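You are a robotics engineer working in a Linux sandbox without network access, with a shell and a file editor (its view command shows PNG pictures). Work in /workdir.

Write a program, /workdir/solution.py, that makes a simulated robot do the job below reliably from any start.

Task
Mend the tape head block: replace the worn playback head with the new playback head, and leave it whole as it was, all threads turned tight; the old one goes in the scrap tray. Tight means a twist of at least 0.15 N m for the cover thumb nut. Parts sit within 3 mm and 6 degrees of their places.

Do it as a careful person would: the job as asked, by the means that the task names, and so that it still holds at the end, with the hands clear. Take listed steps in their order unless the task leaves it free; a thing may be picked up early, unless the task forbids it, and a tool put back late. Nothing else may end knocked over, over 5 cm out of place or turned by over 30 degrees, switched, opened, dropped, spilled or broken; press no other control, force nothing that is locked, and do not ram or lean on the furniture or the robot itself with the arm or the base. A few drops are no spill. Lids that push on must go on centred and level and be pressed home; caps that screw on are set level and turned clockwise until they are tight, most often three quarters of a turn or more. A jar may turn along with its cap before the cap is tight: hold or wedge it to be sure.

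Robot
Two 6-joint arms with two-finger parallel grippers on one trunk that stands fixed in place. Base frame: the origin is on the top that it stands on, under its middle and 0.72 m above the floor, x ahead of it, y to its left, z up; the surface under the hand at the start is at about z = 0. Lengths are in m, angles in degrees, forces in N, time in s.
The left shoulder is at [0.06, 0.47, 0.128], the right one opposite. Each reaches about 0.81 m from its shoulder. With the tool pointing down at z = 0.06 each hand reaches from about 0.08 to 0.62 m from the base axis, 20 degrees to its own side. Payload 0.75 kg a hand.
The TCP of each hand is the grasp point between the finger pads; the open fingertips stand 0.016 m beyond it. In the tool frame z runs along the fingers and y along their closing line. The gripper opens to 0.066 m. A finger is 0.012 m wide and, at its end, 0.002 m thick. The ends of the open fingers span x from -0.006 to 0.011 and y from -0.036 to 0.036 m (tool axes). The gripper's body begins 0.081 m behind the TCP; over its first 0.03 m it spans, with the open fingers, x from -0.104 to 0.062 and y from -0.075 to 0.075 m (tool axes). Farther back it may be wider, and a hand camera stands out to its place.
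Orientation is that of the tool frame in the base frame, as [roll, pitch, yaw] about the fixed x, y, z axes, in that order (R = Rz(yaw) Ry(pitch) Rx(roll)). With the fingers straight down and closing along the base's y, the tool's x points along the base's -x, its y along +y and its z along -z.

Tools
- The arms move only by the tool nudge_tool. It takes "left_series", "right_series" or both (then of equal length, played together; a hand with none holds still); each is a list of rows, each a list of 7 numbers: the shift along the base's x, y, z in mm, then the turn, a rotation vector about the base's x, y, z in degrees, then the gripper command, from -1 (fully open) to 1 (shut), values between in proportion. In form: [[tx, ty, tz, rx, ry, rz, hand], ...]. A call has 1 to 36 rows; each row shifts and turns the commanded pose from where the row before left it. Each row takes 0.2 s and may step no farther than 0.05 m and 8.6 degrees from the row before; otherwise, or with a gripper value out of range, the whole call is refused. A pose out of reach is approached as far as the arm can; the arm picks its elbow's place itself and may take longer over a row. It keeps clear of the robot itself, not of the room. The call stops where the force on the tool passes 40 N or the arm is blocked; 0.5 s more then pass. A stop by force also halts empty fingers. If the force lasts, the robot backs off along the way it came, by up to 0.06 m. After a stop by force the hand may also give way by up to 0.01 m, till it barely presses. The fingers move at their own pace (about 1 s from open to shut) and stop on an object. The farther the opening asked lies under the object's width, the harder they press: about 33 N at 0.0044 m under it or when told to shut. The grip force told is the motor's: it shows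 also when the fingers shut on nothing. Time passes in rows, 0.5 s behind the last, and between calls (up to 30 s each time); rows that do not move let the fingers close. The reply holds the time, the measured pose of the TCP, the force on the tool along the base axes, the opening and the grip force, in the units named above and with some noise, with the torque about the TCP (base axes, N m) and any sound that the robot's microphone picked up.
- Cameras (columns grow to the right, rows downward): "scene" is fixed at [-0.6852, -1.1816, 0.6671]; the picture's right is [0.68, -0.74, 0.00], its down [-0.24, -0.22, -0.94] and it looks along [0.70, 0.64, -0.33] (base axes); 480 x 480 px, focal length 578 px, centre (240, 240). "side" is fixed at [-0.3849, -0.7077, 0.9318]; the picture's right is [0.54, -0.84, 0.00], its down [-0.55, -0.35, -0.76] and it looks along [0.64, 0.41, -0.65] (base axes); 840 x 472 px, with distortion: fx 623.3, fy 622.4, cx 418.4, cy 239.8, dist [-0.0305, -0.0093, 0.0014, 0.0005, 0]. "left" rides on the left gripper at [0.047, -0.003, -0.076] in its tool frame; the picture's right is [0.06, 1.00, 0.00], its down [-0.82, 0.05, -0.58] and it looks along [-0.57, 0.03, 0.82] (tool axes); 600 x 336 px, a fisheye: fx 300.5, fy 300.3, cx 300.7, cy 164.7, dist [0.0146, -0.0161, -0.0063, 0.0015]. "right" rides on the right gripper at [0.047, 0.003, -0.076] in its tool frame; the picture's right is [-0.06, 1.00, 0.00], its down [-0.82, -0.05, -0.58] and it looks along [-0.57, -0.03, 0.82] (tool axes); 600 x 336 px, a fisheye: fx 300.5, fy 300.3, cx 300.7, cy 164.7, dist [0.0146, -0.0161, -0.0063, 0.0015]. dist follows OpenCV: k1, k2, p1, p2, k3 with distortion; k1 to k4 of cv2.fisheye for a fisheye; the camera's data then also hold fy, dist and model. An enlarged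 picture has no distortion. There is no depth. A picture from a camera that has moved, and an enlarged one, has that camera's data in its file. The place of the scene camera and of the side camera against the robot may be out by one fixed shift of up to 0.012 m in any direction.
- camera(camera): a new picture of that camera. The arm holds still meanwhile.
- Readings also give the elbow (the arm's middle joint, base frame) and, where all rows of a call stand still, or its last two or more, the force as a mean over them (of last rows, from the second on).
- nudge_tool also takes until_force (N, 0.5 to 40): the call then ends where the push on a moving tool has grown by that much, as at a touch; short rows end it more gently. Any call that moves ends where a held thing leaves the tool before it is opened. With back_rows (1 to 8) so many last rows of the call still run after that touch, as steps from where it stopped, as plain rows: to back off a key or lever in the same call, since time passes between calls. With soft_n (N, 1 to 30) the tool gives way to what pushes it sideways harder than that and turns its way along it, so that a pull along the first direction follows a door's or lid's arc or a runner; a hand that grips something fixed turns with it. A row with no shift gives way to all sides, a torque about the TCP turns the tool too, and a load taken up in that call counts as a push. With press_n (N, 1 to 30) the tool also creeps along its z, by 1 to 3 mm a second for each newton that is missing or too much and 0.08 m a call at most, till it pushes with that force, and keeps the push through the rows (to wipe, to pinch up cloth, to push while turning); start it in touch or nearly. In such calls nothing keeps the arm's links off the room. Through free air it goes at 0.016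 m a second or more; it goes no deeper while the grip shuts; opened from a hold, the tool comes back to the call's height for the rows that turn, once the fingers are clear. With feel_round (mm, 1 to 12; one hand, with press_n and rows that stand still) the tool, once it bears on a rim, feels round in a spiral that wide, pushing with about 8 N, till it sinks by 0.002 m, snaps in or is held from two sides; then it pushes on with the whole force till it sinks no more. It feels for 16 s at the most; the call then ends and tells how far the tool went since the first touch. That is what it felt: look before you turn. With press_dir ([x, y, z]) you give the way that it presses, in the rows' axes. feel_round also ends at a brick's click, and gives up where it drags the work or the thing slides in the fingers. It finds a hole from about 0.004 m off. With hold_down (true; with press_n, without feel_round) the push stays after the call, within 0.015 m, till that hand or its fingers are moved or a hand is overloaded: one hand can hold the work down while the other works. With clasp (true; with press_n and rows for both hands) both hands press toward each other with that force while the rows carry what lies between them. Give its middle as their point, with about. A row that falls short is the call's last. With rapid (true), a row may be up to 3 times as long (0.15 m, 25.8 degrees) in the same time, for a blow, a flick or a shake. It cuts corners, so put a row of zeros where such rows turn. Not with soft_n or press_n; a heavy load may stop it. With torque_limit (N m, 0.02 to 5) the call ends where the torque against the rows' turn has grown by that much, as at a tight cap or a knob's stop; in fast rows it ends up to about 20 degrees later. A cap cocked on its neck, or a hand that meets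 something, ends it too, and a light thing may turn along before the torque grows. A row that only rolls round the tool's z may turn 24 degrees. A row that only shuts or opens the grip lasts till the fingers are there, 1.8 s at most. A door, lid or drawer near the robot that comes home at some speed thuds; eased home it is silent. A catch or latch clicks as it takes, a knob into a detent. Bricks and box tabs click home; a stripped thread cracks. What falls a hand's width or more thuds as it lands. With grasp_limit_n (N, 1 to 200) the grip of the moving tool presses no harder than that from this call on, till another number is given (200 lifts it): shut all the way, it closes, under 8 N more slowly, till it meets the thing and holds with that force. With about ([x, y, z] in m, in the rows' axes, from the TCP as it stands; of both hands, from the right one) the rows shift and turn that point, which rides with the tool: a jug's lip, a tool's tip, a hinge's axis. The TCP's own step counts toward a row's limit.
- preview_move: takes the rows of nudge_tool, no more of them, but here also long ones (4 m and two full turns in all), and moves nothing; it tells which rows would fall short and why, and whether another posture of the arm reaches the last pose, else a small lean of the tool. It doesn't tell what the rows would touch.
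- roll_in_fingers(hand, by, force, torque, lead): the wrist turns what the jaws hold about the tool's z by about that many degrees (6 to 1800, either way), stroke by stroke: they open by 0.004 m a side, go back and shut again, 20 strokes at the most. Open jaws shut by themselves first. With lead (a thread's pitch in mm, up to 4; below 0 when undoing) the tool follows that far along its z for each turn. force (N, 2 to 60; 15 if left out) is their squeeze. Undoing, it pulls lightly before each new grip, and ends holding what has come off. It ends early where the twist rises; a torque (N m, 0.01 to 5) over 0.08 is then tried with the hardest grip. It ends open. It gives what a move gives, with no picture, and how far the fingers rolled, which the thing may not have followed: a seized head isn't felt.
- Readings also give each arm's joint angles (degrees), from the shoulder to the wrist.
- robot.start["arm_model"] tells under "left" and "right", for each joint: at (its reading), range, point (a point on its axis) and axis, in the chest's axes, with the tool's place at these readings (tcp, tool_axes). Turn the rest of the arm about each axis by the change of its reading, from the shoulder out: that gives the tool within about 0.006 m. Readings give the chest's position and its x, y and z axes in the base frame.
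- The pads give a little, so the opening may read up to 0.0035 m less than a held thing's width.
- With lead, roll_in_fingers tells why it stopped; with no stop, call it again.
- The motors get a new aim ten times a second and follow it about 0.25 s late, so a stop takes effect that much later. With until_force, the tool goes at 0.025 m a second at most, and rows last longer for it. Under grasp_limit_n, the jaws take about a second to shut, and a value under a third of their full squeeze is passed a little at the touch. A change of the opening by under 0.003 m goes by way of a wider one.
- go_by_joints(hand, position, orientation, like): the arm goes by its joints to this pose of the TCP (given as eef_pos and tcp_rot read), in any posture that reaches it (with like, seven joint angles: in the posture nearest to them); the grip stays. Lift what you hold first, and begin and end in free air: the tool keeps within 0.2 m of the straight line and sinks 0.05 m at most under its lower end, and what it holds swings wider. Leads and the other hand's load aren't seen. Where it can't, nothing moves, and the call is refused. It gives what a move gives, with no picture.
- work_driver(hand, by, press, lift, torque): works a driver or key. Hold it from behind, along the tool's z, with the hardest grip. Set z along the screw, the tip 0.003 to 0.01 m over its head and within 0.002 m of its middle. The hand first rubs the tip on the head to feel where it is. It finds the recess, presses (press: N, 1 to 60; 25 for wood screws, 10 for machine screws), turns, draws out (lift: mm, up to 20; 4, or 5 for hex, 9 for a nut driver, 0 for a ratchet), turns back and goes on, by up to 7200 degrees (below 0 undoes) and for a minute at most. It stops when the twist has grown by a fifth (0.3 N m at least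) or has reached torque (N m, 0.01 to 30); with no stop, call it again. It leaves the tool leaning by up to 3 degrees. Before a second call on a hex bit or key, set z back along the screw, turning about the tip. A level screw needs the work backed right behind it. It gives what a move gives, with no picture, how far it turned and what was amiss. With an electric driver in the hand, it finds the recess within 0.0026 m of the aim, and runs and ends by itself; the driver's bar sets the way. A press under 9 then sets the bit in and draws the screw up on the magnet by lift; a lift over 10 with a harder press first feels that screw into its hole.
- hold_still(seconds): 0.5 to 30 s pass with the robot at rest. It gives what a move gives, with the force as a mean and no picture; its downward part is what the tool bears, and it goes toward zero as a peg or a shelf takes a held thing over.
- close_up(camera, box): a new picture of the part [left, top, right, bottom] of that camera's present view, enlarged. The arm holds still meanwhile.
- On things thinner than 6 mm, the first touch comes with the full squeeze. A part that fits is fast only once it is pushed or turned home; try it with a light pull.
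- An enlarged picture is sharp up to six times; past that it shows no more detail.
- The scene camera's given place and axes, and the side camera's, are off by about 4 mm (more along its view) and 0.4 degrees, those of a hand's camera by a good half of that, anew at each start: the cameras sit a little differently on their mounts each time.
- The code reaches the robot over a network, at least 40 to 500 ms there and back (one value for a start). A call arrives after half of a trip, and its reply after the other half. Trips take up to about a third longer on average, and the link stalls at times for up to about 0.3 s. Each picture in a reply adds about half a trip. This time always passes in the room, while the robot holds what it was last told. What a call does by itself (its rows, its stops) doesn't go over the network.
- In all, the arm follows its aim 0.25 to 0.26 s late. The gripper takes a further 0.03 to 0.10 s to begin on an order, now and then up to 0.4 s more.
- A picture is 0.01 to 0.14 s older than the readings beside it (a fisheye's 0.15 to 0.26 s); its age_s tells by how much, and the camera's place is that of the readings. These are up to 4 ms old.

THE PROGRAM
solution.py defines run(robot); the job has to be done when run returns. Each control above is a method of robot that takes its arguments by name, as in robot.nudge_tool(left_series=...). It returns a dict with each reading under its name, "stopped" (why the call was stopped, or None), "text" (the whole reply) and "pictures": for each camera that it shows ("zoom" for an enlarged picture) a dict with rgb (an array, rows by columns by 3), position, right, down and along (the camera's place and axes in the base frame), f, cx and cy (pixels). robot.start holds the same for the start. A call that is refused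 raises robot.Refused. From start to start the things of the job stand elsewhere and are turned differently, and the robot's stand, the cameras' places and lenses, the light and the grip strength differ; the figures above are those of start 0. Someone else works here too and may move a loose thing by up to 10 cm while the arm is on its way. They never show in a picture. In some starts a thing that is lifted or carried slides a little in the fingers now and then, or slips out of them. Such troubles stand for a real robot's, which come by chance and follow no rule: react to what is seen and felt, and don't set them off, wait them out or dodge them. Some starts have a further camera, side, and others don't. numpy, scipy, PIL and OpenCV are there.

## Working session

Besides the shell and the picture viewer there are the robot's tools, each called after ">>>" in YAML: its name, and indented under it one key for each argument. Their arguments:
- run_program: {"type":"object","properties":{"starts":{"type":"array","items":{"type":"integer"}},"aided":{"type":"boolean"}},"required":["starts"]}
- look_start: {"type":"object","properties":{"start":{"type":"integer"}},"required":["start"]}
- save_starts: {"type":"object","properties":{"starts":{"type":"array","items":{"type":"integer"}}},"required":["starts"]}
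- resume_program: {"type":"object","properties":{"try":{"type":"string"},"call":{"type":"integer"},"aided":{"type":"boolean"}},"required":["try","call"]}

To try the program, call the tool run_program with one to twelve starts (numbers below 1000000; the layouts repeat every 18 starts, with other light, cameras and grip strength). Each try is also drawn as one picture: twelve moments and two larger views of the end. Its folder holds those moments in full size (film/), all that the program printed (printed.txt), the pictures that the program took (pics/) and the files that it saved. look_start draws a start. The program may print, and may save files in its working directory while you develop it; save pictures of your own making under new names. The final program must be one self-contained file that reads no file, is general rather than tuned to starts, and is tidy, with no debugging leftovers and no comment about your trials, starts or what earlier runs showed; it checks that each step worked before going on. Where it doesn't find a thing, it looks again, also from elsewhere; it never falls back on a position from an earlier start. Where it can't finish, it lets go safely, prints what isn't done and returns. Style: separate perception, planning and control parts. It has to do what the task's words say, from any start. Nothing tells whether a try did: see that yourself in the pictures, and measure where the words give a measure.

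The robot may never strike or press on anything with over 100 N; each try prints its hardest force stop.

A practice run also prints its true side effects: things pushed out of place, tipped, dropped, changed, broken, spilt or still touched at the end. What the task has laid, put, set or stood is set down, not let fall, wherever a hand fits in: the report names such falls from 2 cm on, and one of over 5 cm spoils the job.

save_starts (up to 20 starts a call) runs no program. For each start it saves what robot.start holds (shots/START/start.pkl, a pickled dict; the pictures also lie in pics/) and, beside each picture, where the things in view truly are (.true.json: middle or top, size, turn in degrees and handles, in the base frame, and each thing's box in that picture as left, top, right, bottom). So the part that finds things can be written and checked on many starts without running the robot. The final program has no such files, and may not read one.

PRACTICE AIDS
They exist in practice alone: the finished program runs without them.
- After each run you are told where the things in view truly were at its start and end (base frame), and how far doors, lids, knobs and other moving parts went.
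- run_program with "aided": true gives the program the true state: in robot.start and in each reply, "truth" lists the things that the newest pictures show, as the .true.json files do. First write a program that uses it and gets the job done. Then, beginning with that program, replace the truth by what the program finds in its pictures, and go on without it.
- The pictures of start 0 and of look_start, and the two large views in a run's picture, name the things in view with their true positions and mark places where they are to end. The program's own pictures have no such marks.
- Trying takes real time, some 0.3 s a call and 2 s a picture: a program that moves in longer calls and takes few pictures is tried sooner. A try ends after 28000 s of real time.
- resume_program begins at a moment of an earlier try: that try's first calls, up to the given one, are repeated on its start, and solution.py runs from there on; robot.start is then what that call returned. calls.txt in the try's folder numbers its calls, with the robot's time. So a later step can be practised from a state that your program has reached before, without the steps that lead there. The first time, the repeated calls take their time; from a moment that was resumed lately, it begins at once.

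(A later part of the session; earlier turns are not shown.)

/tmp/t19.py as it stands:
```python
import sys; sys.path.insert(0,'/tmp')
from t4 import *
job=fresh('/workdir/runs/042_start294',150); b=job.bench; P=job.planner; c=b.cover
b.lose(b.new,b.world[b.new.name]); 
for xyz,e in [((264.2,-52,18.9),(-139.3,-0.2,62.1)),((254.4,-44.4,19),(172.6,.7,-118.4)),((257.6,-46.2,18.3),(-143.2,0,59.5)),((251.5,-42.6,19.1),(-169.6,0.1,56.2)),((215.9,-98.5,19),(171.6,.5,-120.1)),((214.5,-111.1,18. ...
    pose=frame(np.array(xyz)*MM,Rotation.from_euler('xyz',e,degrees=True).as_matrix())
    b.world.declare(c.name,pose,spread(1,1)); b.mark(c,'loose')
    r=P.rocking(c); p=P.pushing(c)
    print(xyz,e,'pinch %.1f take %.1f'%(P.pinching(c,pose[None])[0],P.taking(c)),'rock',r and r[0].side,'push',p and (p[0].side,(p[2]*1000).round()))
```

```bash
cd /workdir; cat dev/new/10_plan.py
```

```text
# ======================================================================================================================
# Planning
# ======================================================================================================================

def hand_points(gap):
    """Points on the outside of the hand, in the tool's frame."""
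    fingers = np.unique(np.vstack(list(finger_points(gap, FINGER_PIECES[:1], 3))).round(5), axis=0)
    ring = circle(2, sides=20)
    body = ring * np.where(ring[:, :1] < 0, [104, 75], [62, 75])
    rest = [at_height(body * share, -81) for share in (0.4, 0.7, 1)]
    rest += [at_height(body, -111), at_height(ring[::2] * 60, -160), at_height(ring[::2] * 50, -220)]
    return np.vstack([fingers, np.vstack(rest) * MM])


def outline_points(shape):
    return np.vstack([shape.corners, shape.edges[::6, :3]])


def carried(poses, points):
    """The points as each of many poses carries them."""
    poses = np.asarray(poses, np.float32)
    return points.astype(np.float32) @ poses[:, :3, :3].transpose(0, 2, 1) + poses[:, None, :3, 3]


def nearest(clouds, point):
    """How near each cloud of points comes to the upright line through a point."""
    return np.linalg.norm(clouds[..., :2] - point[:2], axis=2).min(1)


def excess(value, scale):
    """A cost that sets in where the value passes zero."""
    return (np.maximum(value, 0) / scale) ** 2


def within_reach(chain, pose, radius=np.inf):
    """The pose, moved toward the shoulder if the wrist would lie beyond the radius or stretch the arm."""
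    wrist = chain.wrist(pose)
    radius = min(radius, np.sqrt(max(chain.span(15) ** 2 - wrist[2] ** 2, 0.01)))
    return flat(*wrist[:2] * min(0.0, radius / np.linalg.norm(wrist[:2]) - 1)) @ pose


def joint_line(chain, vias):
    """Joint angles in small steps along straight lines through the given ones."""
    track = [vias[0]]
    for start, end in zip(vias, vias[1:]):
        distance, angle = apart(chain.forward(start), chain.forward(end))
        count = int(max(distance / 0.012, angle / 5, np.abs(end - start).max() / 5)) + 1
        track += list(np.linspace(start, end, count + 1)[1:])
    return np.array(track)


def paced(chain, track):
    """Joint angles along a track at the pace of the rows, slower up and down than across."""
    poses = [chain.forward(angles) for angles in track]
    steps = [max(np.linalg.norm((b - a)[:3, 3] / [0.036, 0.036, 0.02]), apart(a, b)[1] / 7.5, 1e-6)
             for a, b in zip(poses, poses[1:])]
    clock = np.cumsum([0] + steps)
    times = np.linspace(0, clock[-1], int(clock[-1]) + 2)[1:]
    return np.column_stack([np.interp(times, clock, joint) for joint in np.transpose(track)])


@dataclass
class Goals:
    """Poses for a part, what each of them costs, and whether they lie on the block."""
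    poses: np.ndarray
    costs: np.ndarray
    on_block: bool = False


@dataclass
class Move:
    """The next carry of a part: by which arm and grip, to which pose, and whether that is a goal or a halt."""
    limb: Limb
    grip: Grip
    pose: np.ndarray
    final: bool


class Planner:
    """Chooses arms, grips, places, viewpoints and routes by their cost in reach and nearness to things."""
    HANDLING = 8.0  # the cost of setting a part down and taking it up again
    CARRYING = 5.0  # the cost of a metre
    SHOULDER_ROOM = 0.125  # how far the hand has to stay from the axis of its own shoulder

    def __init__(self, bench, terrain, limbs):
        self.bench, self.terrain, self.limbs = bench, terrain, limbs
        self.failures = []

    def maps(self, without=()):
        """The heights of what is known, the same grown by a cell, and those of what is feared."""
        known = self.terrain.known(without) + self.terrain.robot
        return known, ndimage.maximum_filter(known, 3), self.terrain.feared()

    @staticmethod
    def strain(limb, tools):
        """The cost of the arm's postures for the tool's poses; infinite out of reach."""
        angles = limb.chain.inverse(tools)
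        leeway = limb.chain.leeway(angles)
        cost = excess([20, 15, 32, 20, 25, 25] - leeway, 10).sum(-1) + excess(75 - angles[..., 2], 20)
        return np.where(leeway.min(-1) < 7, np.inf, cost + (angles[..., 3] / 60) ** 2 + (angles[..., 5] / 200) ** 2)

    def walls(self, limb, tools, points, margin):
        """The cost of bringing the hand's points or the forearm near a wall."""
        hand, forearm = (self.terrain.clearance(cloud).min(1) for cloud in (points, limb.chain.forearm(tools)))
        gap = np.minimum(hand, forearm - 0.04) - 2 * margin
        return np.where(gap < -0.02, np.inf, excess(0.035 - gap, 0.015))

    def effort(self, limb, tools, gap, maps, margin=5 * MM):
        """The cost of the tool's poses; infinite where the arm cannot take them or the hand would hit something."""
        costs = self.strain(limb, tools)
        chosen = np.isfinite(costs)
        points = carried(tools[chosen], hand_points(gap))
        cells = self.terrain.cells(points)
        known, near, feared = ((layer[cells] - points[..., 2]).max(1) for layer in maps)
        costs[chosen] += np.select([known > 0, near > 0], [np.inf, 30], excess(near + margin, margin))
        costs[chosen] += excess(feared + 0.02, 0.025) + self.walls(limb, tools[chosen], points, margin)
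        costs[chosen] += excess(0.06 + margin - nearest(points, (0, 0)), 0.012)
        costs[chosen] += excess(self.SHOULDER_ROOM + margin - nearest(points, limb.chain.shoulder), 0.011)
        for side, failed in self.failures:
            if side == limb.side:
                miss = np.sum(((tools - failed)[:, :3] / [0.6, 0.6, 0.6, 0.08]) ** 2, (1, 2))
                costs += 10 * np.exp(-miss)
        return costs

    def handling(self, part, poses, options, on_block):
        """The cost of taking up or setting down the part at each of the poses with each arm and grip."""
        maps = self.maps([part, self.bench.block] if on_block else [part])
        costs = np.full((len(poses), len(options)), np.inf)
        for column, (limb, grip) in enumerate(options):
            tools = poses @ grip.pose
            chosen = tools[:, 2, 2] < -0.55
            if chosen.any() and (not on_block or grip.from_above and grip.cost < 1):
                tools = tools[chosen]
                clear = raised(tools, part.depth + 0.02) if on_block else drawn_back(tools, 0.04)
                costs[chosen, column] = (self.effort(limb, tools, grip.width + 0.014, maps) + self.strain(limb, clear)
                                         + 4 * (1 + tools[:, 2, 2]) + grip.cost / 2)
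        return costs

    def sites(self, part, rests):
        """Poses in which the part can lie on bare table."""
        room = self.terrain.room([part])
        spots = self.terrain.POINTS[::9, ::9][room[::9, ::9] > 0.035]
        reach = np.min([np.linalg.norm((spots - limb.chain.shoulder)[:, :2], axis=1) for limb in self.limbs], 0)
        lies = [flat(0, 0, 0, yaw) @ rest for rest, _ in rests for yaw in range(0, 360, 30)]
        poses = np.array([frame(spot) for spot in spots[reach < 0.58]]).reshape(-1, 1, 4, 4) @ lies
        poses = poses.reshape(-1, 4, 4)
        clearance = room[self.terrain.cells(carried(poses, outline_points(part.shape)[::3]))].min(1)
        fits = clearance > 0.02
        return Goals(poses[fits], excess(0.06 - clearance[fits], 0.015))

    def aside(self, part):
        """Places for a part until it is needed again, off the ground that both arms reach and from the new head."""
        sites = self.sites(part, part.rests[:1])
        spots = sites.poses[:, :3, 3]
        farther = np.max([np.linalg.norm((spots - limb.chain.shoulder)[:, :2], axis=1) for limb in self.limbs], 0)
        costs = sites.costs + np.minimum(excess(0.7 - farther, 0.08), 2.0)
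        if self.bench.new.state == 'loose':
            costs += excess(0.16 - np.linalg.norm(spots - self.bench.pose(self.bench.new)[:3, 3], axis=1), 0.04)
        return Goals(sites.poses, costs)

    def lies_well(self, part):
        """Whether a part stands upright on the table with room around it."""
        if part.state != 'loose':
            return False
        pose = self.bench.pose(part)
        room = self.terrain.room([part])[self.terrain.cells(apply(pose, outline_points(part.shape)))].min()
        return pose[2, 2] > 0.98 and pose[2, 3] < 4 * MM and room > 0.025

    def in_tray(self, part):
        tray = self.bench.pose(self.bench.tray)
        offsets = [(x, y, yaw) for x in (-0.02, 0, 0.02) for y in (-0.012, 0, 0.012) for yaw in range(0, 360, 30)]
        poses = [tray @ flat(x, y, 4 * MM, yaw) for x, y, yaw in offsets]
        return Goals(np.array(poses), np.array([np.hypot(x, y) / 0.02 for x, y, _ in offsets]))

    def on_seat(self, part):
        seat = self.bench.pose(self.bench.block) @ part.seat
        poses = [seat @ flat(0, 0, 0, yaw) for yaw in (range(0, 360, 15) if part in self.bench.nuts else [0])]
        return Goals(np.array(poses), np.zeros(len(poses)), on_block=True)

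    def options(self, holds):
        return [(limb, grip) for limb in self.limbs for grip in holds]

    def pinching(self, cover, poses):
        """The cost of taking the cover by a long edge at each of the poses."""
        pinches = [grip for grip in cover.grips if abs(grip.pose[1, 2]) > 0.9]
        return self.handling(cover, poses, self.options(pinches), False).min(1)

    def taking(self, part):
        """The cost of taking up a loose part."""
        return self.handling(part, self.bench.pose(part)[None], self.options(part.grips), False).min()

    def pushing(self, part):
        """The arm, the tool's pose beside a loose part, and the shift that best pushes it to where it can be taken."""
        pose, maps, rest = self.bench.pose(part), self.maps(), self.maps([part])
        outline, middle = apply(pose, outline_points(part.shape)), apply(pose, part.middle)
        middle[2] = part.lowest(pose) + 6 * MM
        heights, lengths, choices = np.maximum(rest[0], rest[2]), np.arange(1, 10) * 0.02, []
        for way in unit(at_height(circle(1, sides=24), 0)):
            poses = np.array([frame(length * way) @ pose for length in lengths])
            points = carried(poses, outline_points(part.shape))
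            brushes = np.cumsum(np.mean(heights[self.terrain.cells(points)] > points[..., 2] + MM, 1))
            gains = self.handling(part, poses, self.options(part.grips), False).min(1) + 100 * (lengths + brushes)
            shift = min(lengths[gains.argmin()] + 0.02, 0.07) * way
            ahead, aside = (outline - middle) @ way, (outline - middle) @ np.cross(UP, way)
            behind = middle + way * (ahead[np.abs(aside) < 0.01].min() - 0.016)
            tools = np.array([hand_pose(behind, heading, lean) @ inv(PADS) for heading in range(0, 360, 30)
                              for lean in (0, 25, -25)])
            for limb in self.limbs:
                costs = (self.effort(limb, tools, 0, maps) + self.strain(limb, drawn_back(tools, 0.04))
                         + sum(self.effort(limb, frame(shift * k / 3) @ tools, 0, rest) for k in (1, 2, 3)) / 3)
                choices.append((costs.min() + gains.min(), limb, inv(pose) @ tools[costs.argmin()], shift))
        cost, *choice = min(choices, key=lambda choice: choice[0])
        return choice if np.isfinite(cost) else None

    def for_rocking(self, cover):
        """Places where the cover can lie on its handle, and be rocked and pinched."""
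        sites = self.sites(cover, cover.rests[1:2])
        return Goals(sites.poses, sites.costs + self.pinching(cover, sites.poses @ cover_rocked(1)))

    def rocking(self, cover):
        """The arm and the tool's pose that rock the cover on its handle: level if it is not, else fit for a pinch."""
        pose = self.bench.pose(cover)
        tilt = np.degrees(np.arcsin(pose[2, 1]))
        if abs(tilt) > 20:
            side, cost = np.sign(tilt), 0.0
        else:
            costs = self.pinching(cover, np.array([pose @ cover_rocked(side, tilt) for side in (-1, 1)]))
            side, cost = (-1, 1)[costs.argmin()], costs.min()
        options = self.options(grips_at((0, side * 19, -7), 180, 0))
        costs = self.handling(cover, pose[None], options, False)[0] + cost
        return options[costs.argmin()] if costs.min() < 2 * self.HANDLING else None

    def risk(self, part, source, move):
        """The cost of a carry's route; the higher it leads, the worse a slip would be."""
        points = np.vstack([hand_points(move.grip.width), apply(inv(move.grip.pose), outline_points(part.shape))])
        track = self.route(move.limb, *(raised(pose, 0.03) @ move.grip.pose for pose in (source, move.pose)), points)
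        return sum(0.03 + excess(move.limb.chain.forward(angles)[2, 3] - 0.12, 0.1) for angles in track)

    def next_move(self, part, source, goals, hold=None):
        """The first carry of the cheapest way to a goal, with up to two halts for a new grip or the other arm."""
        options = self.options(part.grips) + ([hold] if hold else [])
        if hold:
            take = np.append(np.full(len(options) - 1, np.inf), 0.0)
        else:
            take = self.handling(part, source[None], options, part.state == 'seated')[0]

        def way(start, ends):
            return self.CARRYING * np.linalg.norm(ends[:, :2, 3] - start[:2, 3], axis=1)

        def best(costs, poses, final):
            """A route's risk counts against the same arm's moves that end nearby, till those are tried themselves."""
            risks, tried = np.zeros(costs.shape), {}
            index = np.unravel_index(costs.argmin(), costs.shape)
            while index not in tried and len(tried) < 12 and np.isfinite(costs[index]):
                move = Move(*options[index[1]], poses[index[0]], final)
                risk = self.risk(part, source, move)
                tried[index] = (costs[index] + risk, costs[index], move)
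                alike = np.outer(np.exp(-(way(move.pose, poses) / 0.6) ** 2), [arm is move.limb for arm, _ in options])
                risks = np.maximum(risks, risk * alike)
                index = np.unravel_index((costs + risks).argmin(), costs.shape)
            return min(tried.values(), key=lambda choice: choice[0])[1:] if tried else (np.inf, None)

        if not len(goals.poses):
            raise Trouble(f'there is no room for the {part.name}')
        arrive = self.handling(part, goals.poses, options, goals.on_block) + goals.costs[:, None]
        choices = [best(take + arrive + way(source, goals.poses)[:, None], goals.poses, True)]
        for rests, enough in ((part.rests[:1], 2 * self.HANDLING), (part.rests[:5], 4 * self.HANDLING)):
            sites = self.sites(part, rests) if min(cost for cost, _ in choices) > enough else None
            if sites is None or not len(sites.poses):
                continue
            use, halt = self.handling(part, sites.poses, options, False), sites.costs + self.HANDLING
            onward = (use + arrive.min(0)).min(1) + way(goals.poses[arrive.min(1).argmin()], sites.poses)
            onward = np.minimum(onward, (use + (use + (halt + onward)[:, None]).min(0)).min(1))
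            choices.append(best(take + use + (halt + onward + way(source, sites.poses))[:, None], sites.poses, False))
        cost, move = min(choices, key=lambda choice: choice[0])
        if not np.isfinite(cost):
            raise Trouble(f'no arm can take the {part.name} to its place')
        return move

    def turning(self, nut, turn):
        """The arm, and the tool's pose in the nut's frame, from which it best rolls by the turn about the nut."""
        starts = np.array([hand_pose([0, 0, 21 * MM], heading) for heading in range(0, 360, 10)])
        maps, choices = self.maps([self.bench.block]), []
        for limb in self.limbs:
            tools = self.bench.pose(nut) @ starts
            costs = np.mean([self.effort(limb, tools @ flat(0, 0, 0, roll), 0.03, maps) for roll in
                             np.linspace(0, turn, 12)], 0) + self.strain(limb, raised(tools, 0.035))
            choices.append((costs.min(), limb, starts[costs.argmin()]))
        cost, limb, start = min(choices, key=lambda choice: choice[0])
        if not np.isfinite(cost):
            raise Trouble(f'no arm can turn the {nut.name}')
        return limb, start

    def viewpoint(self, spot, distance, taken, postures, along):
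        """An arm and a pose from which its camera sees the spot, from another side than in the looks taken.

        The postures give, for each arm that may be used, its joint angles and the cost of using it. If a level
        direction is given, the camera is to look well along it.
        """
        ray, camera = np.array([-0.37, 0, 0.93]), np.array([0.047, 0, -0.076])
        ways = np.array([(heading, lean, share) for heading in range(0, 360, 20) for lean in (-25, -10, 5, 20, 35)
                         for share in (1, 1.25, 1.6)])
        tools = np.array([hand_pose(spot, heading, lean) @ frame(-camera - share * distance * ray)
                          for heading, lean, share in ways])
        costs = ((ways[:, 1] - 5) / 20) ** 2 + 8 * (ways[:, 2] - 1)
        if along is not None:
            costs += excess(0.45 - tools[:, :3, :3] @ ray @ along, 0.1)
        for look in taken:
            costs += 8 * np.exp(-np.sum((tools[:, :3, :3] @ ray - unit(spot - look.camera[:3, 3])) ** 2, 1) / 0.5 ** 2)
        maps, choices = self.maps(), []
        for limb, (angles, toll) in postures.items():
            travel = np.abs(limb.chain.inverse(tools) - angles).max(1) / 120
            total = costs + toll + travel + self.effort(limb, tools, 0.066, maps, margin=0.02)
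            choices.append((total.min(), limb, tools[total.argmin()]))
        cost, limb, tool = min(choices, key=lambda choice: choice[0])
        if not np.isfinite(cost):
            raise OutOfSight(f'no camera can be brought over {np.round(spot, 2)}')
        return limb, tool

    def route(self, limb, start, goal, points):
        """True joint angles, one set a row, that take the points on the tool low but clear over all things."""
        chain, terrain = limb.chain, self.terrain
        heights = terrain.skyline()
        ends = [chain.inverse(start), chain.inverse(goal)]
        choices = []
        for radius in (np.inf, 0.42, 0.28, 0.2):
            inner = [chain.inverse(within_reach(chain, pose, radius)) for pose in (start, goal)]
            poses = np.array([chain.forward(angles) for angles in joint_line(chain, [ends[0], *inner, ends[1]])])
            crowded = np.maximum(self.SHOULDER_ROOM - nearest(carried(poses, points), chain.shoulder), 0)
            poses[:, :2, 3] += unit(chain.wrist(poses)[:, :2]) * ndimage.maximum_filter1d(crowded, 5)[:, None]
            cloud = carried(poses, points)
            needed = poses[:, 2, 3] + np.maximum((heights[terrain.cells(cloud)] - cloud[..., 2]).max(1) + 0.015, 0)
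            needed = ndimage.maximum_filter1d(needed, 7)
            poses[:, 2, 3] = np.minimum(np.maximum.accumulate(needed), np.maximum.accumulate(needed[::-1])[::-1])
            reached = np.array([within_reach(chain, pose) for pose in poses])
            over = chain.inverse(reached)
            track = np.vstack([joint_line(chain, [ends[0], over[0]]), over, joint_line(chain, [over[-1], ends[1]])])
            cloud = carried(reached, points)
            brushes = np.any(np.maximum(terrain.robot, heights)[terrain.cells(cloud)] > cloud[..., 2], 1).sum()
            track = paced(chain, track)
            choices.append((len(track) + 5 * brushes + 50 * np.any(chain.leeway(track) < 0), track))
        return min(choices, key=lambda choice: choice[0])[1]
```

```bash
cd /workdir; cat dev/new/14_job.py
```

```text
# ======================================================================================================================
# Control: the job
# ======================================================================================================================

class Job:
    """The steps of the repair. Each checks its result, and is begun anew from what is then known if it fails."""
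    TRIES = 10
    STROKE = 164.0
    TIGHT = 0.2  # N m beyond the wrist's friction, with a margin over what the nuts need
    TIGHT_ENOUGH = 0.26  # N m at which to stop turning

    def __init__(self, robot):
        self.link, self.bench = Link(robot), Bench()
        limbs = [Limb(side, robot.start, self.bench.world) for side in ('left', 'right')]
        self.terrain = Terrain(self.bench, [limb.chain.shoulder for limb in limbs])
        self.planner = Planner(self.bench, self.terrain, limbs)
        self.hands = Hands(self.link, self.bench, self.planner)
        self.eyes = Eyes(self.bench, self.terrain, self.planner, self.hands)

    def steps(self):
        bench = self.bench
        steps = [('clear the view', self.hands.withdraw), ('find the head block', self.find_block)]
        steps += [(f'find the {thing.name}', self.locate, thing) for thing in (bench.tray, bench.new)]
        steps += [(f'take off the {part.name}', self.take_off, part)
                  for part in (*bench.nuts, bench.cover, bench.shield)]
        steps += [('put the worn head in the scrap tray', self.scrap, bench.worn)]
        steps += [(f'fit the {part.name}', self.put_on, part) for part in (bench.new, bench.shield, bench.cover)]
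        return steps + [(f'tighten the {nut.name}', self.screw_on, nut) for nut in bench.nuts]

    def run(self, steps):
        for index, (name, step, *arguments) in enumerate(steps):
            if not self.attempt(name, step, *arguments):
                print('Not done: ' + '; '.join(name for name, *_ in steps[index:]) + '.')
                break
        else:
            print('The head block is mended.')
        if not self.attempt('free the hands', self.free_hands):
            self.attempt('let go', self.let_go_here)
        self.attempt('clear the hands', self.hands.park)

    def attempt(self, name, step, *arguments):
        for failures in range(self.TRIES):
            try:
                if failures:
                    self.recover()
                step(*arguments)
                return True
            except Trouble as trouble:
                print(f'Could not {name} yet: {trouble}.')
        return False

    def recover(self):
        """Gets the working hand into free air; unless a part slipped, the planner grows shy of the failed pose."""
        arm = self.hands.arm
        if arm:
            if self.hands.part is None or self.hands.still_holding():
                self.planner.failures.append((arm.side, arm.goal))
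            if self.hands.still_holding():
                arm.retreat(raised(arm.pose, self.hands.part.depth + 0.01))
            else:
                arm.set_fingers(max(arm.opening, arm.gap + 6 * MM))
                self.hands.back_off()

    def find_block(self):
        """Surveys the table, finds the block and calibrates both arms on it."""
        self.eyes.survey(self.eyes.LOOKOUTS[0])
        outlook = self.eyes.outlook
        self.terrain.chart(outlook)
        self.locate(self.bench.block)
        for limb in sorted(self.planner.limbs, key=lambda limb: limb is not self.hands.arm.limb):
            self.eyes.calibrate(limb)
        self.terrain.chart(outlook)

    def locate(self, *things):
        """Finds those of the things that are lost, and looks after what a part may have struck as it fell."""
        for thing in things:
            if thing.state != 'lost':
                continue
            self.free_hands()
            if thing not in self.bench.parts:
                self.eyes.find(thing)
            elif not self.dropped_on_seat(thing):
                self.eyes.find(thing)
                for other in self.bench.in_way_of(thing):
                    self.eyes.review(other)

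    def dropped_on_seat(self, part):
        """Tells whether a small part that was lost over its seat has dropped back onto it."""
        if part.last_seen is None or part is self.bench.cover:
            return False
        place = inv(self.bench.pose(self.bench.block) @ part.seat) @ part.last_seen
        if np.linalg.norm(place[:2, 3]) > 0.012:
            return False
        offset = self.eyes.seating(part, flat(0, 0, min(part.depth / 2, 5 * MM)), 5)
        if offset is not None:
            self.bench.mark(part, 'seated', offset)
        return offset is not None

    def free_hands(self):
        if self.hands.arm and self.hands.still_holding():
            self.carry(self.hands.part, self.planner.aside, self.set_down)

    def let_go_here(self):
        """Lowers the held part onto whatever is under it, as there is no better place for it."""
        if self.hands.still_holding():
            self.hands.lower(raised(self.hands.arm.pose, -self.hands.held_pose[2, 3]))
            self.hands.let_go(14 * MM)

    def carry(self, part, goals, finish, done=lambda part: False):
        """Brings a part to one of the goals for it, setting it down on the way where a new grip is needed."""
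        for _ in range(4):
            if part.state != 'held':
                self.locate(part, self.bench.block)
                if done(part):
                    return None
                move = self.planner.next_move(part, self.bench.pose(part), goals(part))
                self.pick(part, move.limb, move.grip)
            move = self.planner.next_move(part, self.hands.held_pose, goals(part), self.hands.hold())
            if move.final:
                return finish(part, move.pose)
            self.set_down(part, move.pose)
        raise Trouble(f'the {part.name} gets no nearer to its place')

    def reach_for(self, part, limb, tool, opening):
        """Brings the tool to a pose in a part's frame; it looks on the way, and again unless the fingers are shut."""
        bench, arm = self.bench, self.hands.use(limb)
        landmark = bench.block if part.state == 'seated' else part

        def aim(distance):
            return drawn_back(bench.pose(part) @ tool, distance)
        farthest = next((distance for distance in (0.06, 0.05, 0.04)
                         if np.isfinite(self.planner.strain(limb, aim(distance)))), 0.035)
        arm.opening = arm.OPEN
        self.hands.go(aim(farthest))
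        self.eyes.confirm(landmark, arm.look())
        arm.set_fingers(opening)
        arm.slide(aim(0.022), 12 * MM)
        if opening:
            self.eyes.confirm(landmark, arm.look())
        arm.settle(aim(0.02), across=0.8 * MM, along=2 * MM)
        arm.slide(aim(0))
        arm.settle(aim(0), across=1.2 * MM, along=1.5 * MM, tries=3)
        return arm

    def pick(self, part, limb, grip):
        seated = part.state == 'seated'
        lift = part.depth - part.rise + 0.012 if seated else 0.022
        arm = self.reach_for(part, limb, grip.pose, grip.width + (8.5 if seated else 14) * MM)
        self.hands.close_on(part, grip)
        arm.slide(raised(arm.pose, lift))
        self.eyes.see_held(arm.look())

    def set_down(self, part, pose, carrier=None):
        """Lays the held part at a pose on the table, or in the carrier, which may have moved since it was seen."""
        bench, hands, arm = self.bench, self.hands, self.hands.arm
        place = inv(bench.pose(carrier)) @ pose if carrier else pose

        def tool(height):
            return raised(bench.pose(carrier) @ place if carrier else place, height) @ inv(hands.in_hand)
        hands.go(within_reach(arm.chain, tool(0.035)))
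        look = arm.look()
        self.eyes.see_held(look)
        if carrier:
            self.eyes.confirm(carrier, look)
        elif not self.eyes.shows_bare(look, part, pose):
            self.terrain.occupy(pose[:3, 3])
            raise Trouble(f'something lies where the {part.name} was to go')
        arm.slide(tool(0.008), 9 * MM)
        if hands.lower(tool(0)) > 3 * MM and hands.lower(tool(0), 5) > 6 * MM:
            self.terrain.occupy(pose[:3, 3])
            raise Trouble(f'the {part.name} met something above the table')
        pose = flat(*(hands.held_pose - pose)[:2, 3]) @ pose
        bench.world.declare(part.name, pose, spread((1.5, 1.5, 0.3), (0.3, 0.3, 2), frame(axes=pose[:3, :3].T)))
        if hands.hold()[1].from_above:
            bench.mark(part, 'loose')
        else:
            bench.lose(part, pose)
        hands.let_go(14 * MM)

    def ready(self, part):
        """Finds a part and the block, and makes a part that lies badly fit to be taken.

        A cover that has fallen onto its handle is rocked till it can be pinched; a part without room is pushed out.
        """
        planner, rocks = self.planner, 0
        for _ in range(8):
            self.locate(self.bench.block, part)
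            if part.state != 'loose':
                return
            pose = self.bench.pose(part)
            on_handle = part is self.bench.cover and pose[2, 2] < 0
            cramped = planner.taking(part) > 3.5 * planner.HANDLING
            if not (planner.pinching(part, pose[None])[0] > 3 * planner.HANDLING if on_handle else cramped):
                return
            rocks = rocks + 1 if on_handle and rocks < 2 and self.rock(part) else 0
            if rocks:
                continue
            if not cramped:
                self.carry(part, planner.for_rocking, self.set_down)
            elif not self.push(part):
                return

    def push(self, part):
        """Pushes a part along with the shut fingers; tells whether an arm could do that."""
        way = self.planner.pushing(part)
        if way is None:
            return False
        limb, tool, shift = way
        arm = self.reach_for(part, limb, tool, 0)
        self.bench.lose(part, frame(shift - 0.01 * unit(shift)) @ self.bench.pose(part))
        arm.slide(frame(shift) @ arm.pose, 4 * MM)
        arm.retreat(frame(-0.01 * unit(shift)) @ drawn_back(arm.pose, 0.05))
        self.eyes.review(self.bench.block)
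        return True

    def rock(self, cover):
        """Presses down one long edge of the cover; tells whether it gave way."""
        press = self.planner.rocking(cover)
        if press is None:
            return False
        arm = self.reach_for(cover, press[0], press[1].pose, 0)
        self.bench.lose(cover, self.bench.pose(cover))
        goal = raised(arm.pose, -0.015)
        arm.descend(goal, FINGERTIPS)
        gave_way = arm.height_over(goal) < 6 * MM
        arm.retreat(raised(arm.pose, 0.05))
        return gave_way

    def take_off(self, part):
        self.ready(part)
        if part in self.bench.nuts and part.state == 'seated':
            self.unscrew(part)
        self.carry(part, self.planner.aside, self.set_down, self.planner.lies_well)

    def scrap(self, part):
        tray = self.bench.tray
        self.locate(self.bench.block, tray, part)
        if not self.lies_in(part, tray):
            self.ready(part)
            self.carry(part, self.planner.in_tray, lambda part, pose: self.set_down(part, pose, tray))
            self.bench.lose(part, self.bench.world[part.name])
            self.locate(part)
            if not self.lies_in(part, tray):
                raise Trouble(f'the {part.name} lies beside the tray')

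    def lies_in(self, part, tray):
        if part.state != 'loose':
            return False
        corners = apply(inv(self.bench.pose(tray)) @ self.bench.pose(part), part.shape.corners)
        return np.all(np.abs(corners[:, :2]) < tray.size[:2] / 2)

    def put_on(self, part, rest=0.0):
        """Puts a part on its seat, where it comes to rest that far above it.

        One that sits wrong is first laid aside and looked at afresh.
        """
        def sits():
            self.check_seating(part)
            distance, angle = apart(flat(0, 0, np.clip(part.rise, 0, rest)), part.offset)
            return distance < 2.8 * MM and (angle < 6 or part in self.bench.nuts)
        self.ready(part)
        if part.state == 'seated':
            if sits():
                return
            self.carry(part, self.planner.aside, self.set_down)
            self.bench.lose(part, self.bench.world[part.name])
            self.ready(part)
        self.carry(part, self.planner.on_seat, lambda part, pose: self.insert(part, pose, rest))
        if not sits():
            raise Trouble(f'the {part.name} does not sit right')

    def check_seating(self, part):
        offset = self.eyes.seating(part, part.offset, 3)
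        if offset is None:
            self.bench.lose(part, self.bench.pose(part))
            raise Trouble(f'the {part.name} is not on its seat')
        self.bench.mark(part, 'seated', offset)

    def insert(self, part, pose, rest):
        """Lines the held part up over its seat, by pictures that show both, and presses it home."""
        bench, hands, arm = self.bench, self.hands, self.hands.arm
        place = raised(inv(bench.pose(bench.block)) @ pose, rest)
        entry = part.depth - rest

        def tool(height):
            return raised(bench.pose(bench.block) @ place, height) @ inv(hands.in_hand)
        for move, height in ((hands.go, 0.015), (arm.slide, 0.003)):
            move(tool(entry + height))
            look = arm.look()
            self.eyes.see_held(look)
            self.eyes.confirm(bench.block, look)
        arm.settle(tool(entry + 0.003), across=0.35 * MM, along=1.5 * MM, tip=hands.tip)
        height = self.press_home(tool(0), snaps=part is bench.new)
        if height > 3.5 * MM:
            raise Trouble(f'the {part.name} sticks {height:.3f} m above its seat')
        bench.mark(part, 'seated', flat(0, 0, rest))
        hands.let_go(8.5 * MM)

    def press_home(self, tool, snaps):
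        """Lowers the held part till it is home, pressing harder and feeling round if need be; gives its height."""
        arm, self.link.sounds = self.hands.arm, ''
        for feel, push in ((False, 0), (False, 7), (True, 0), (False, 14)):
            if feel:
                arm.feel_round()
                tool = raised(arm.pose, -arm.height_over(tool))
            height = self.hands.lower(tool, push)
            if (push and 'snap' in self.link.sounds) if snaps else height < 2.5 * MM:
                break
        return height

    def turn(self, nut, way, rounds, squeeze):
        """Turns a nut, clockwise if the way is 1, in rounds of four strokes, following it along its thread."""
        limb, tool = self.planner.turning(nut, way * self.STROKE)
        arm = self.reach_for(nut, limb, tool, 0.03)
        for _ in range(rounds):
            arm.strokes(way * self.STROKE, 4, squeeze)
            self.bench.mark(nut, 'seated', flat(0, 0, np.clip(nut.rise - way * 1.6 * MM, 0, THREAD)))
            self.eyes.confirm(self.bench.block, arm.look())
            arm.settle(self.bench.pose(nut) @ tool, across=0.7 * MM, along=1.5 * MM, tries=5)
        return arm

    def unscrew(self, nut):
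        if nut.rise < THREAD - 2 * MM:
            self.turn(nut, -1, 2 + int((THREAD - nut.rise) / (1.6 * MM)), 200)
            self.hands.back_off()
            self.check_seating(nut)
            if nut.rise < THREAD - 2 * MM:
                raise Trouble(f'the {nut.name} has not come up its thread')

    def screw_on(self, nut):
        self.put_on(nut, THREAD)
        arm = self.turn(nut, 1, min(1 + int(nut.rise / (1.6 * MM)), 4), 10)
        torque = 0.0
        for _ in range(4):
            if torque < self.TIGHT:
                torque = self.tighten(arm)
        self.hands.back_off()
        self.check_seating(nut)
        if torque < self.TIGHT or nut.rise > 2.5 * MM:
            raise Trouble(f'the {nut.name} took {torque:.2f} N m and stands {nut.rise:.4f} m above the cover')
        print(f'The {nut.name} is tight: {torque:.2f} N m.')

    def tighten(self, arm):
        """One slow stroke with the hardest grip; gives the highest torque that the nut took."""
        frictions = []
        for _ in range(3):
            arm.roll(3)
            frictions.append(arm.twisting)
        arm.set_fingers(0, grasp_limit_n=200)
        turned, torques = 9, [0.0]
        while turned < self.STROKE - 5 and torques[-1] < self.TIGHT_ENOUGH:
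            arm.roll(5)
            turned += 5
            torques.append(arm.twisting - np.mean(frictions))
        arm.set_fingers(0.03)
        arm.roll(-turned)
        return max(torques)


def run(robot):
    job = Job(robot)
    job.run(job.steps())
```

```bash
cd /workdir; cat dev/new/03_models.py dev/new/08_things.py; python3 /tmp/t19.py
```

```text
STUDS = (-88.0, 88.0)
PLAY = 48.0
THREAD = 6 * MM  # how far a nut rises before it is free of its stud's thread


def head_shape():
    """A tape head standing on its plug, its curved face toward -y."""
    def outline(half):
        radius = (half ** 2 + 4.8 ** 2) / (2 * 4.8)
        angles = np.linspace(-1, 1, 9) * np.arcsin(half / radius)
        face = np.column_stack([radius * np.sin(angles), radius * (1 - np.cos(angles)) - half])
        return np.vstack([face, [[half, half], [-half, half]]])
    shape = Shape(1.5).prism(rectangle(13.2, 13.2), 0.7, 7, (0.5, 0.7, 0)).prism(outline(10.7), 7, 29, (0.7, 0.7, 0))
    return shape.prism(outline(10.85), 29, 31.9, (1, 0.7, 1), painted=True)


def plate_shape():
    """The head block without the parts that come off, its tape guides toward -y."""
    shape = Shape(2.5).prism(rectangle(209.2, 119.1), 4.3, 15.8, (0.5, 0.5, 1))
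    for side in (-1, 1):
        for y in (-51.2, 51.2):
            shape.mark(at_height(circle(5.2, side * 96.3, y, 12), 17.2))
        shape.prism(circle(16, side * 80, -41), 17, 41.3, (0, 0, 0))
        shape.prism(circle(20, side * 80, -41), 41.3, 43.3, (0, 0, 1))
        shape.mark(at_height(circle(8.45, side * 80, -41, 12), 43.3))
    for x in STUDS:
        shape.prism(circle(13.5, x, 0), 17, 58, (0, 0.5, 0.7)).prism(circle(6, x, 0, 12), 58, 73.3, (0, 0.3, 0.3))
    for x in (-PLAY, 0, PLAY):
        shape.prism(rectangle(24.1, 24.1, x), 17, 26.3, (1, 0.7, 0.5))
        shape.mark(at_height(rectangle(13.8, 13.8, x), 26.3), weight=0.3)
    for x in (-PLAY, 0):
        shape.add(head_shape(), flat(x * MM, 0, 19 * MM))
    return shape


def cover_shape():
    shape = Shape(2.5).prism(rectangle(200, 47.7), 0.4, 4, painted=True)
    for x in STUDS:
        shape.mark(at_height(circle(7.5, x, 0, 16), 4))
    return shape.prism(rectangle(55, 14.6), 4, 17.8, (0.5, 0.5, 0.7))


def cover_rocked(side, tilt=0.0):
    """The move of the cover, as it lies on its handle with a tilt, that brings its long edge on that side down."""
    pivot = flat(0, side * 7.3 * MM, 17.8 * MM)
    return pivot @ frame(axes=rot((side * 39 + tilt, 0, 0))) @ inv(pivot)


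def cover_blob():
    paint = plane_grid(np.linspace(-95, 95, 12), np.array([-19.0, 19.0]), 4).reshape(-1, 3)
    ends = [plane_grid(np.array([-x, x]), np.array([-10.0, 10.0]), 4).reshape(-1, 3) for x in (95, 105)]
    handle = plane_grid(np.linspace(-22, 22, 4), np.array([-3.0, 3.0]), 17.8).reshape(-1, 3)
    twins = [np.eye(4), frame(4.4 * MM * UP, rot((180, 0, 0)))]
    return Blob(np.vstack([paint, ends[0]]), np.vstack([paint * [1, 1.5, 1], ends[1], handle]), twins)


def nut_shape():
    shape = Shape(1.5).prism(circle(13.8), 0.2, 4.3, (1, 0.7, 0)).prism(circle(20.8), 4.3, 15.1, (0.7, 0.7, 1))
    return shape.mark(at_height(circle(6.7, sides=12), 15.1)).mark(at_height(circle(8.7, sides=12), 0.2), -UP)


def shield_shape():
    """The hum shield, open below, its window toward -y."""
    shape = Shape(1.5).prism(rectangle(31.2, 31.2), 0.3, 39, (1, 0.7, 0.8), painted=True)
    front, across = np.array([0.0, -1.0, 0.0]), np.linspace(-13.5, 13.5, 11)
    shape.openings += [(np.array([(x, -15.6, z + 18) for x in across for z in across]) * MM, front),
                       (np.array([(x, y, 0.3) for x in across for y in across]) * MM, -UP)]
    shape.mark([(-12.6, -15.6, 12), (12.6, -15.6, 12), (12.6, -15.6, 35.4), (-12.6, -15.6, 35.4)], front)
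    return shape.mark(at_height(rectangle(26, 26), 0.3), -UP)


def shield_blob():
    rim = np.array([point for point in np.ndindex(3, 3, 3) if point.count(1) < 2]) - 1
    twins = [frame(axes=axes) @ flat(0, 0, -19.5 * MM) for axes in Rotation.create_group('O').as_matrix()]
    return Blob(14.0 * rim, 22.0 * rim, twins)


def tray_shape():
    shape = Shape(2.5).prism(rectangle(124, 104), 0, 4, (0, 0, 0.5), painted=True)
    for side in (-1, 1):
        shape.prism(rectangle(3, 104, side * 63.5, 0), 0, 22, (0.5, 0, 0.8))
        shape.prism(rectangle(124, 3, 0, side * 53.5), 0, 22, (0.5, 0, 0.8))
    return shape


def finger_shape(gap):
    """The outline of the fingertips as the hand's camera sees it, in the tool's frame."""
    shape = Shape(1.5)
    for side in (-1, 1):
        for line in ([(9.1, 0, 15.5), (-1.05, 0, 14.9), (-15.5, 3.9, -27.3)], [(9.1, 1.1, 15.5), (14.7, 13.3, -12.6)]):
            shape.mark((np.array(line) + [0, gap / MM / 2, 0]) * [1, side, 1], unit([0.57, 0, -0.82]), closed=False)
    return shape


FINGER_PIECES = (
    ((9.1, 0, 15.5), (-1.05, 0, 14.9), (9.1, 1.1, 15.5), (-27.5, 7.1, -62), (20, 25, -39), (21.5, 4.5, -44)),
    ((21.5, 4.5, -44), (27, 5, -50), (27.5, 70, -50), (-27.5, 7.1, -62), (-10, 70, -70), (25, 5, -66)),
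)


def finger_points(gap, pieces=FINGER_PIECES, steps=8):
    """For each convex piece of the two fingers, points that fill it, in the tool's frame."""
    shares = np.linspace(0, 1, steps)[:, None, None, None]
    for side in (-1, 1):
        for piece in pieces:
            corners = (np.array(piece) * MM + [0, gap / 2, 0]) * [1, side, 1]
            yield (corners * shares + corners[:, None] * (1 - shares)).reshape(-1, 3)
PADS = flat(3 * MM, 0, 12.5 * MM)  # where the fingers bear on a part, in the tool's frame


@dataclass(eq=False)
class Grip:
    """The tool's pose in a part's frame, how wide the part is there, and how poor a hold that makes."""
    pose: np.ndarray
    width: float
    cost: float = 0.0

    @property
    def from_above(self):
        return self.pose[2, 2] < -0.95


def grips(heights, widths, leans):
    """Grips round a point on a part's axis, at three heights: from straight above, aslant, and from side or foot.

    The widths give the part's width and a cost for each heading of the hand.
    """
    return [Grip(hand_pose([0, 0, heights[np.digitize(abs(lean), (1, 90))] * MM], heading, lean) @ inv(PADS),
                 width * MM, cost) for heading, (width, cost) in widths.items() for lean in leans]


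def grips_at(point, roll, width, yaw=0.0):
    """The hand's two grips at a point of a part, rolled that far from above about x, and then turned about z."""
    pads = frame(np.array(point) * MM, rot((0, 0, yaw)) @ rot((roll, 0, 0)))
    return [Grip(pads @ hand_pose((0, 0, 0), heading) @ inv(PADS), width * MM, abs(point[0]) / 2)
            for heading in (0, 180)]


def hand_pose(position, heading, lean=0.0):
    """The tool pointing down, its camera looking along the heading; a lean tips the fingers that way."""
    return frame(position, rot((0, 0, heading)) @ rot((0, -lean, 0)) @ np.diag([-1.0, 1.0, -1.0]))


class Thing:
    """Something on the table; its pose is kept in the world's filter under its name."""

    def __init__(self, name, shape, colour, rests=(((0, 0, 0), 360),)):
        """Each rest is a turn that lays the thing on one of its faces, and the yaw after which it then looks alike."""
        self.name, self.shape, self.colour = name, shape, colour
        self.state, self.last_seen, self.blob = 'lost', None, None
        self.rests = [(self.resting(rot(turn)), period) for turn, period in rests]

    def resting(self, axes):
        """The pose in which the thing, turned to these axes, lies on the ground at the origin."""
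        corners = self.shape.corners @ axes.T
        low, high = corners.min(0), corners.max(0)
        return frame(-np.append((low + high)[:2] / 2, low[2] * (axes[2, 2] < 1)), axes)

    @property
    def size(self):
        return np.ptp(self.shape.corners, axis=0)

    @property
    def middle(self):
        return self.shape.corners.min(0) + self.size / 2

    def lowest(self, pose):
        return apply(pose, self.shape.corners)[:, 2].min()

    def lies(self, lean=0.0):
        """The poses about the origin that a picture can tell apart; of two alike, the one nearer to the last.

        With a lean, they are those in which the thing is propped up at one side.
        """
        step = np.clip(np.degrees(8 * MM / self.size.max()), 4, 10)
        last = 0 if self.last_seen is None else np.degrees(np.arctan2(self.last_seen[1, 0], self.last_seen[0, 0]))
        turns = lean * np.array([(1, 0, 0), (-1, 0, 0), (0, 1, 0), (0, -1, 0)])
        rests = [(self.resting(rot(turn) @ rest[:3, :3]), 360) for rest, _ in self.rests for turn in turns]
        return [flat(0, 0, 0, last + yaw) @ rest for rest, period in (rests if lean else self.rests)
                for yaw in np.arange(-period / 2, period / 2, step)]


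class Part(Thing):
    """A thing that the hands move. It is seated on the block, loose on the table, held or lost."""

    def __init__(self, name, shape, colour, rests, holds, seat, depth):
        """The depth is how far above its seat the part first meets the block."""
        super().__init__(name, shape, colour, rests)
        self.grips, self.seat, self.depth = holds, flat(*np.array(seat) * MM), depth * MM
        self.state, self.offset, self.has_front = 'seated', np.eye(4), rests[0][1] == 360

    @property
    def rise(self):
        """How far above its seat the part is while it is on the block."""
        return self.offset[2, 3]


class Bench:
    """The things of the job and what is known of them."""

    def __init__(self):
        self.world = World()
        sides = (90, 0, 0), (-90, 0, 0), (0, 90, 0), (0, -90, 0)
        any_face = [(turn, 360) for turn in ((0, 0, 0), *sides, (180, 0, 0))]
        leans = (0, 25, -25, 40, -40, 90, -90, 140, -140, 180)
        head_grips = grips((18.5, 22.5, 16), {90: (21, 0), -90: (21, 0), 0: (21, 2), 180: (21, 2)}, leans)
        head_grips += [grip for yaw in range(0, 360, 30) for grip in grips_at((0, 0, 16), 90, 32, yaw)]
        self.worn, self.new = (Part(name, head_shape(), colour, any_face, head_grips, (PLAY, 0, 19), 7)
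                               for name, colour in (('worn head', 'brown'), ('new head', 'blue')))
        self.new.state = 'lost'
        shield_grips = grips((27.5, 31.5, 19.5), {90: (30, 0), -90: (30, 0), 0: (30, 2), 180: (30, 2)}, leans)
        self.shield = Part('hum shield', shield_shape(), 'brass', any_face, shield_grips, (PLAY, 0, 17), 34)
        cover_grips = grips((8.5, 10.5), {0: (15, 0), 180: (15, 0)}, (0, 25, -25))
        for x in (0, -24, 24):
            cover_grips += grips_at((x, 0, 8), 180, 47.7)
            cover_grips += grips_at((x, 14, 2), -90, 4) + grips_at((x, -14, 2), 90, 4)
        cover_rests = [((roll, 0, 0), 180) for roll in (0, 180, 40, -40)]
        self.cover = Part('cover', cover_shape(), 'teal', cover_rests, cover_grips, (0, 0, 58), 16)
        self.shield.blob, self.cover.blob = shield_blob(), cover_blob()
        nut_grips = grips((6, 7.7, 7.7), dict.fromkeys(range(0, 360, 30), (20.5, 0)), (0, 40, -40, 140, -140))
        nut_grips += grips((6, 7.7, 9.7), dict.fromkeys(range(0, 360, 90), (20.5, 0)), (90, -90))
        nut_rests = [((0, 0, 0), 1), *((turn, 90) for turn in sides), ((48, 0, 0), 360), ((180, 0, 0), 1)]
        self.nuts = [Part(name, nut_shape(), None, nut_rests, nut_grips, (x, 0, 62), 12)
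                     for name, x in zip(('first nut', 'second nut'), STUDS)]
        self.parts = [self.worn, self.new, self.shield, self.cover, *self.nuts]
        self.tray = Thing('scrap tray', tray_shape(), 'red', [((0, 0, 0), 180)])
        self.plate = plate_shape()
        self.block = Thing('head block', self.plate, 'teal')
        self.rebuild()

    def rebuild(self):
        """Makes the block's shape that of the plate with the parts that are on it now."""
        self.block.shape = self.block_without(None)

    def block_without(self, absent):
        shape = Shape(self.plate.spacing / MM).add(self.plate, np.eye(4))
        for part in self.parts:
            if part.state == 'seated' and part is not absent:
                shape.add(part.shape, part.seat @ part.offset, painted=part is self.cover)
        return shape

    def mark(self, thing, state, offset=np.eye(4)):
        thing.state, thing.offset = state, offset
        self.rebuild()

    def lose(self, thing, pose):
        """Notes that a thing has to be looked for, and where it was last."""
        thing.last_seen = pose
        self.mark(thing, 'lost')

    def pose(self, thing):
        if thing.state == 'seated':
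            return self.world[self.block.name] @ thing.seat @ thing.offset
        return self.world[thing.name]

    def standing(self):
        """The things whose places on the table are known."""
        return [thing for thing in (self.block, self.tray, *self.parts) if thing.state == 'loose']

    def in_way_of(self, part):
        """The loose parts that one may have struck between where it was last and where it lies."""
        ends = [pose[:2, 3] for pose in (part.last_seen, self.pose(part)) if pose is not None]
        return [other for other in self.parts if other is not part and other.state == 'loose'
                and np.linalg.norm(ends - self.pose(other)[:2, 3], axis=1).min() < part.size.max() / 2 + 0.04]
(264.2, -52, 18.9) (-139.3, -0.2, 62.1) pinch inf take inf rock right push ('left', array([-35., -61.,   0.]))
(254.4, -44.4, 19) (172.6, 0.7, -118.4) pinch inf take inf rock right push ('right', array([35., 61.,  0.]))
(257.6, -46.2, 18.3) (-143.2, 0, 59.5) pinch inf take inf rock right push ('left', array([-35., -61.,   0.]))
(251.5, -42.6, 19.1) (-169.6, 0.1, 56.2) pinch inf take inf rock right push ('left', array([-35., -61.,   0.]))
(215.9, -98.5, 19) (171.6, 0.5, -120.1) pinch inf take inf rock right push ('right', array([-49., -49.,   0.]))
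(214.5, -111.1, 18.7) (173.2, -0.4, -124.2) pinch inf take inf rock right push ('right', array([-35., -61.,   0.]))
(178.4, -158.1, 19.2) (171.2, 0.6, -118.4) pinch inf take 6.7 rock right push ('right', array([-28., -28.,   0.]))
```

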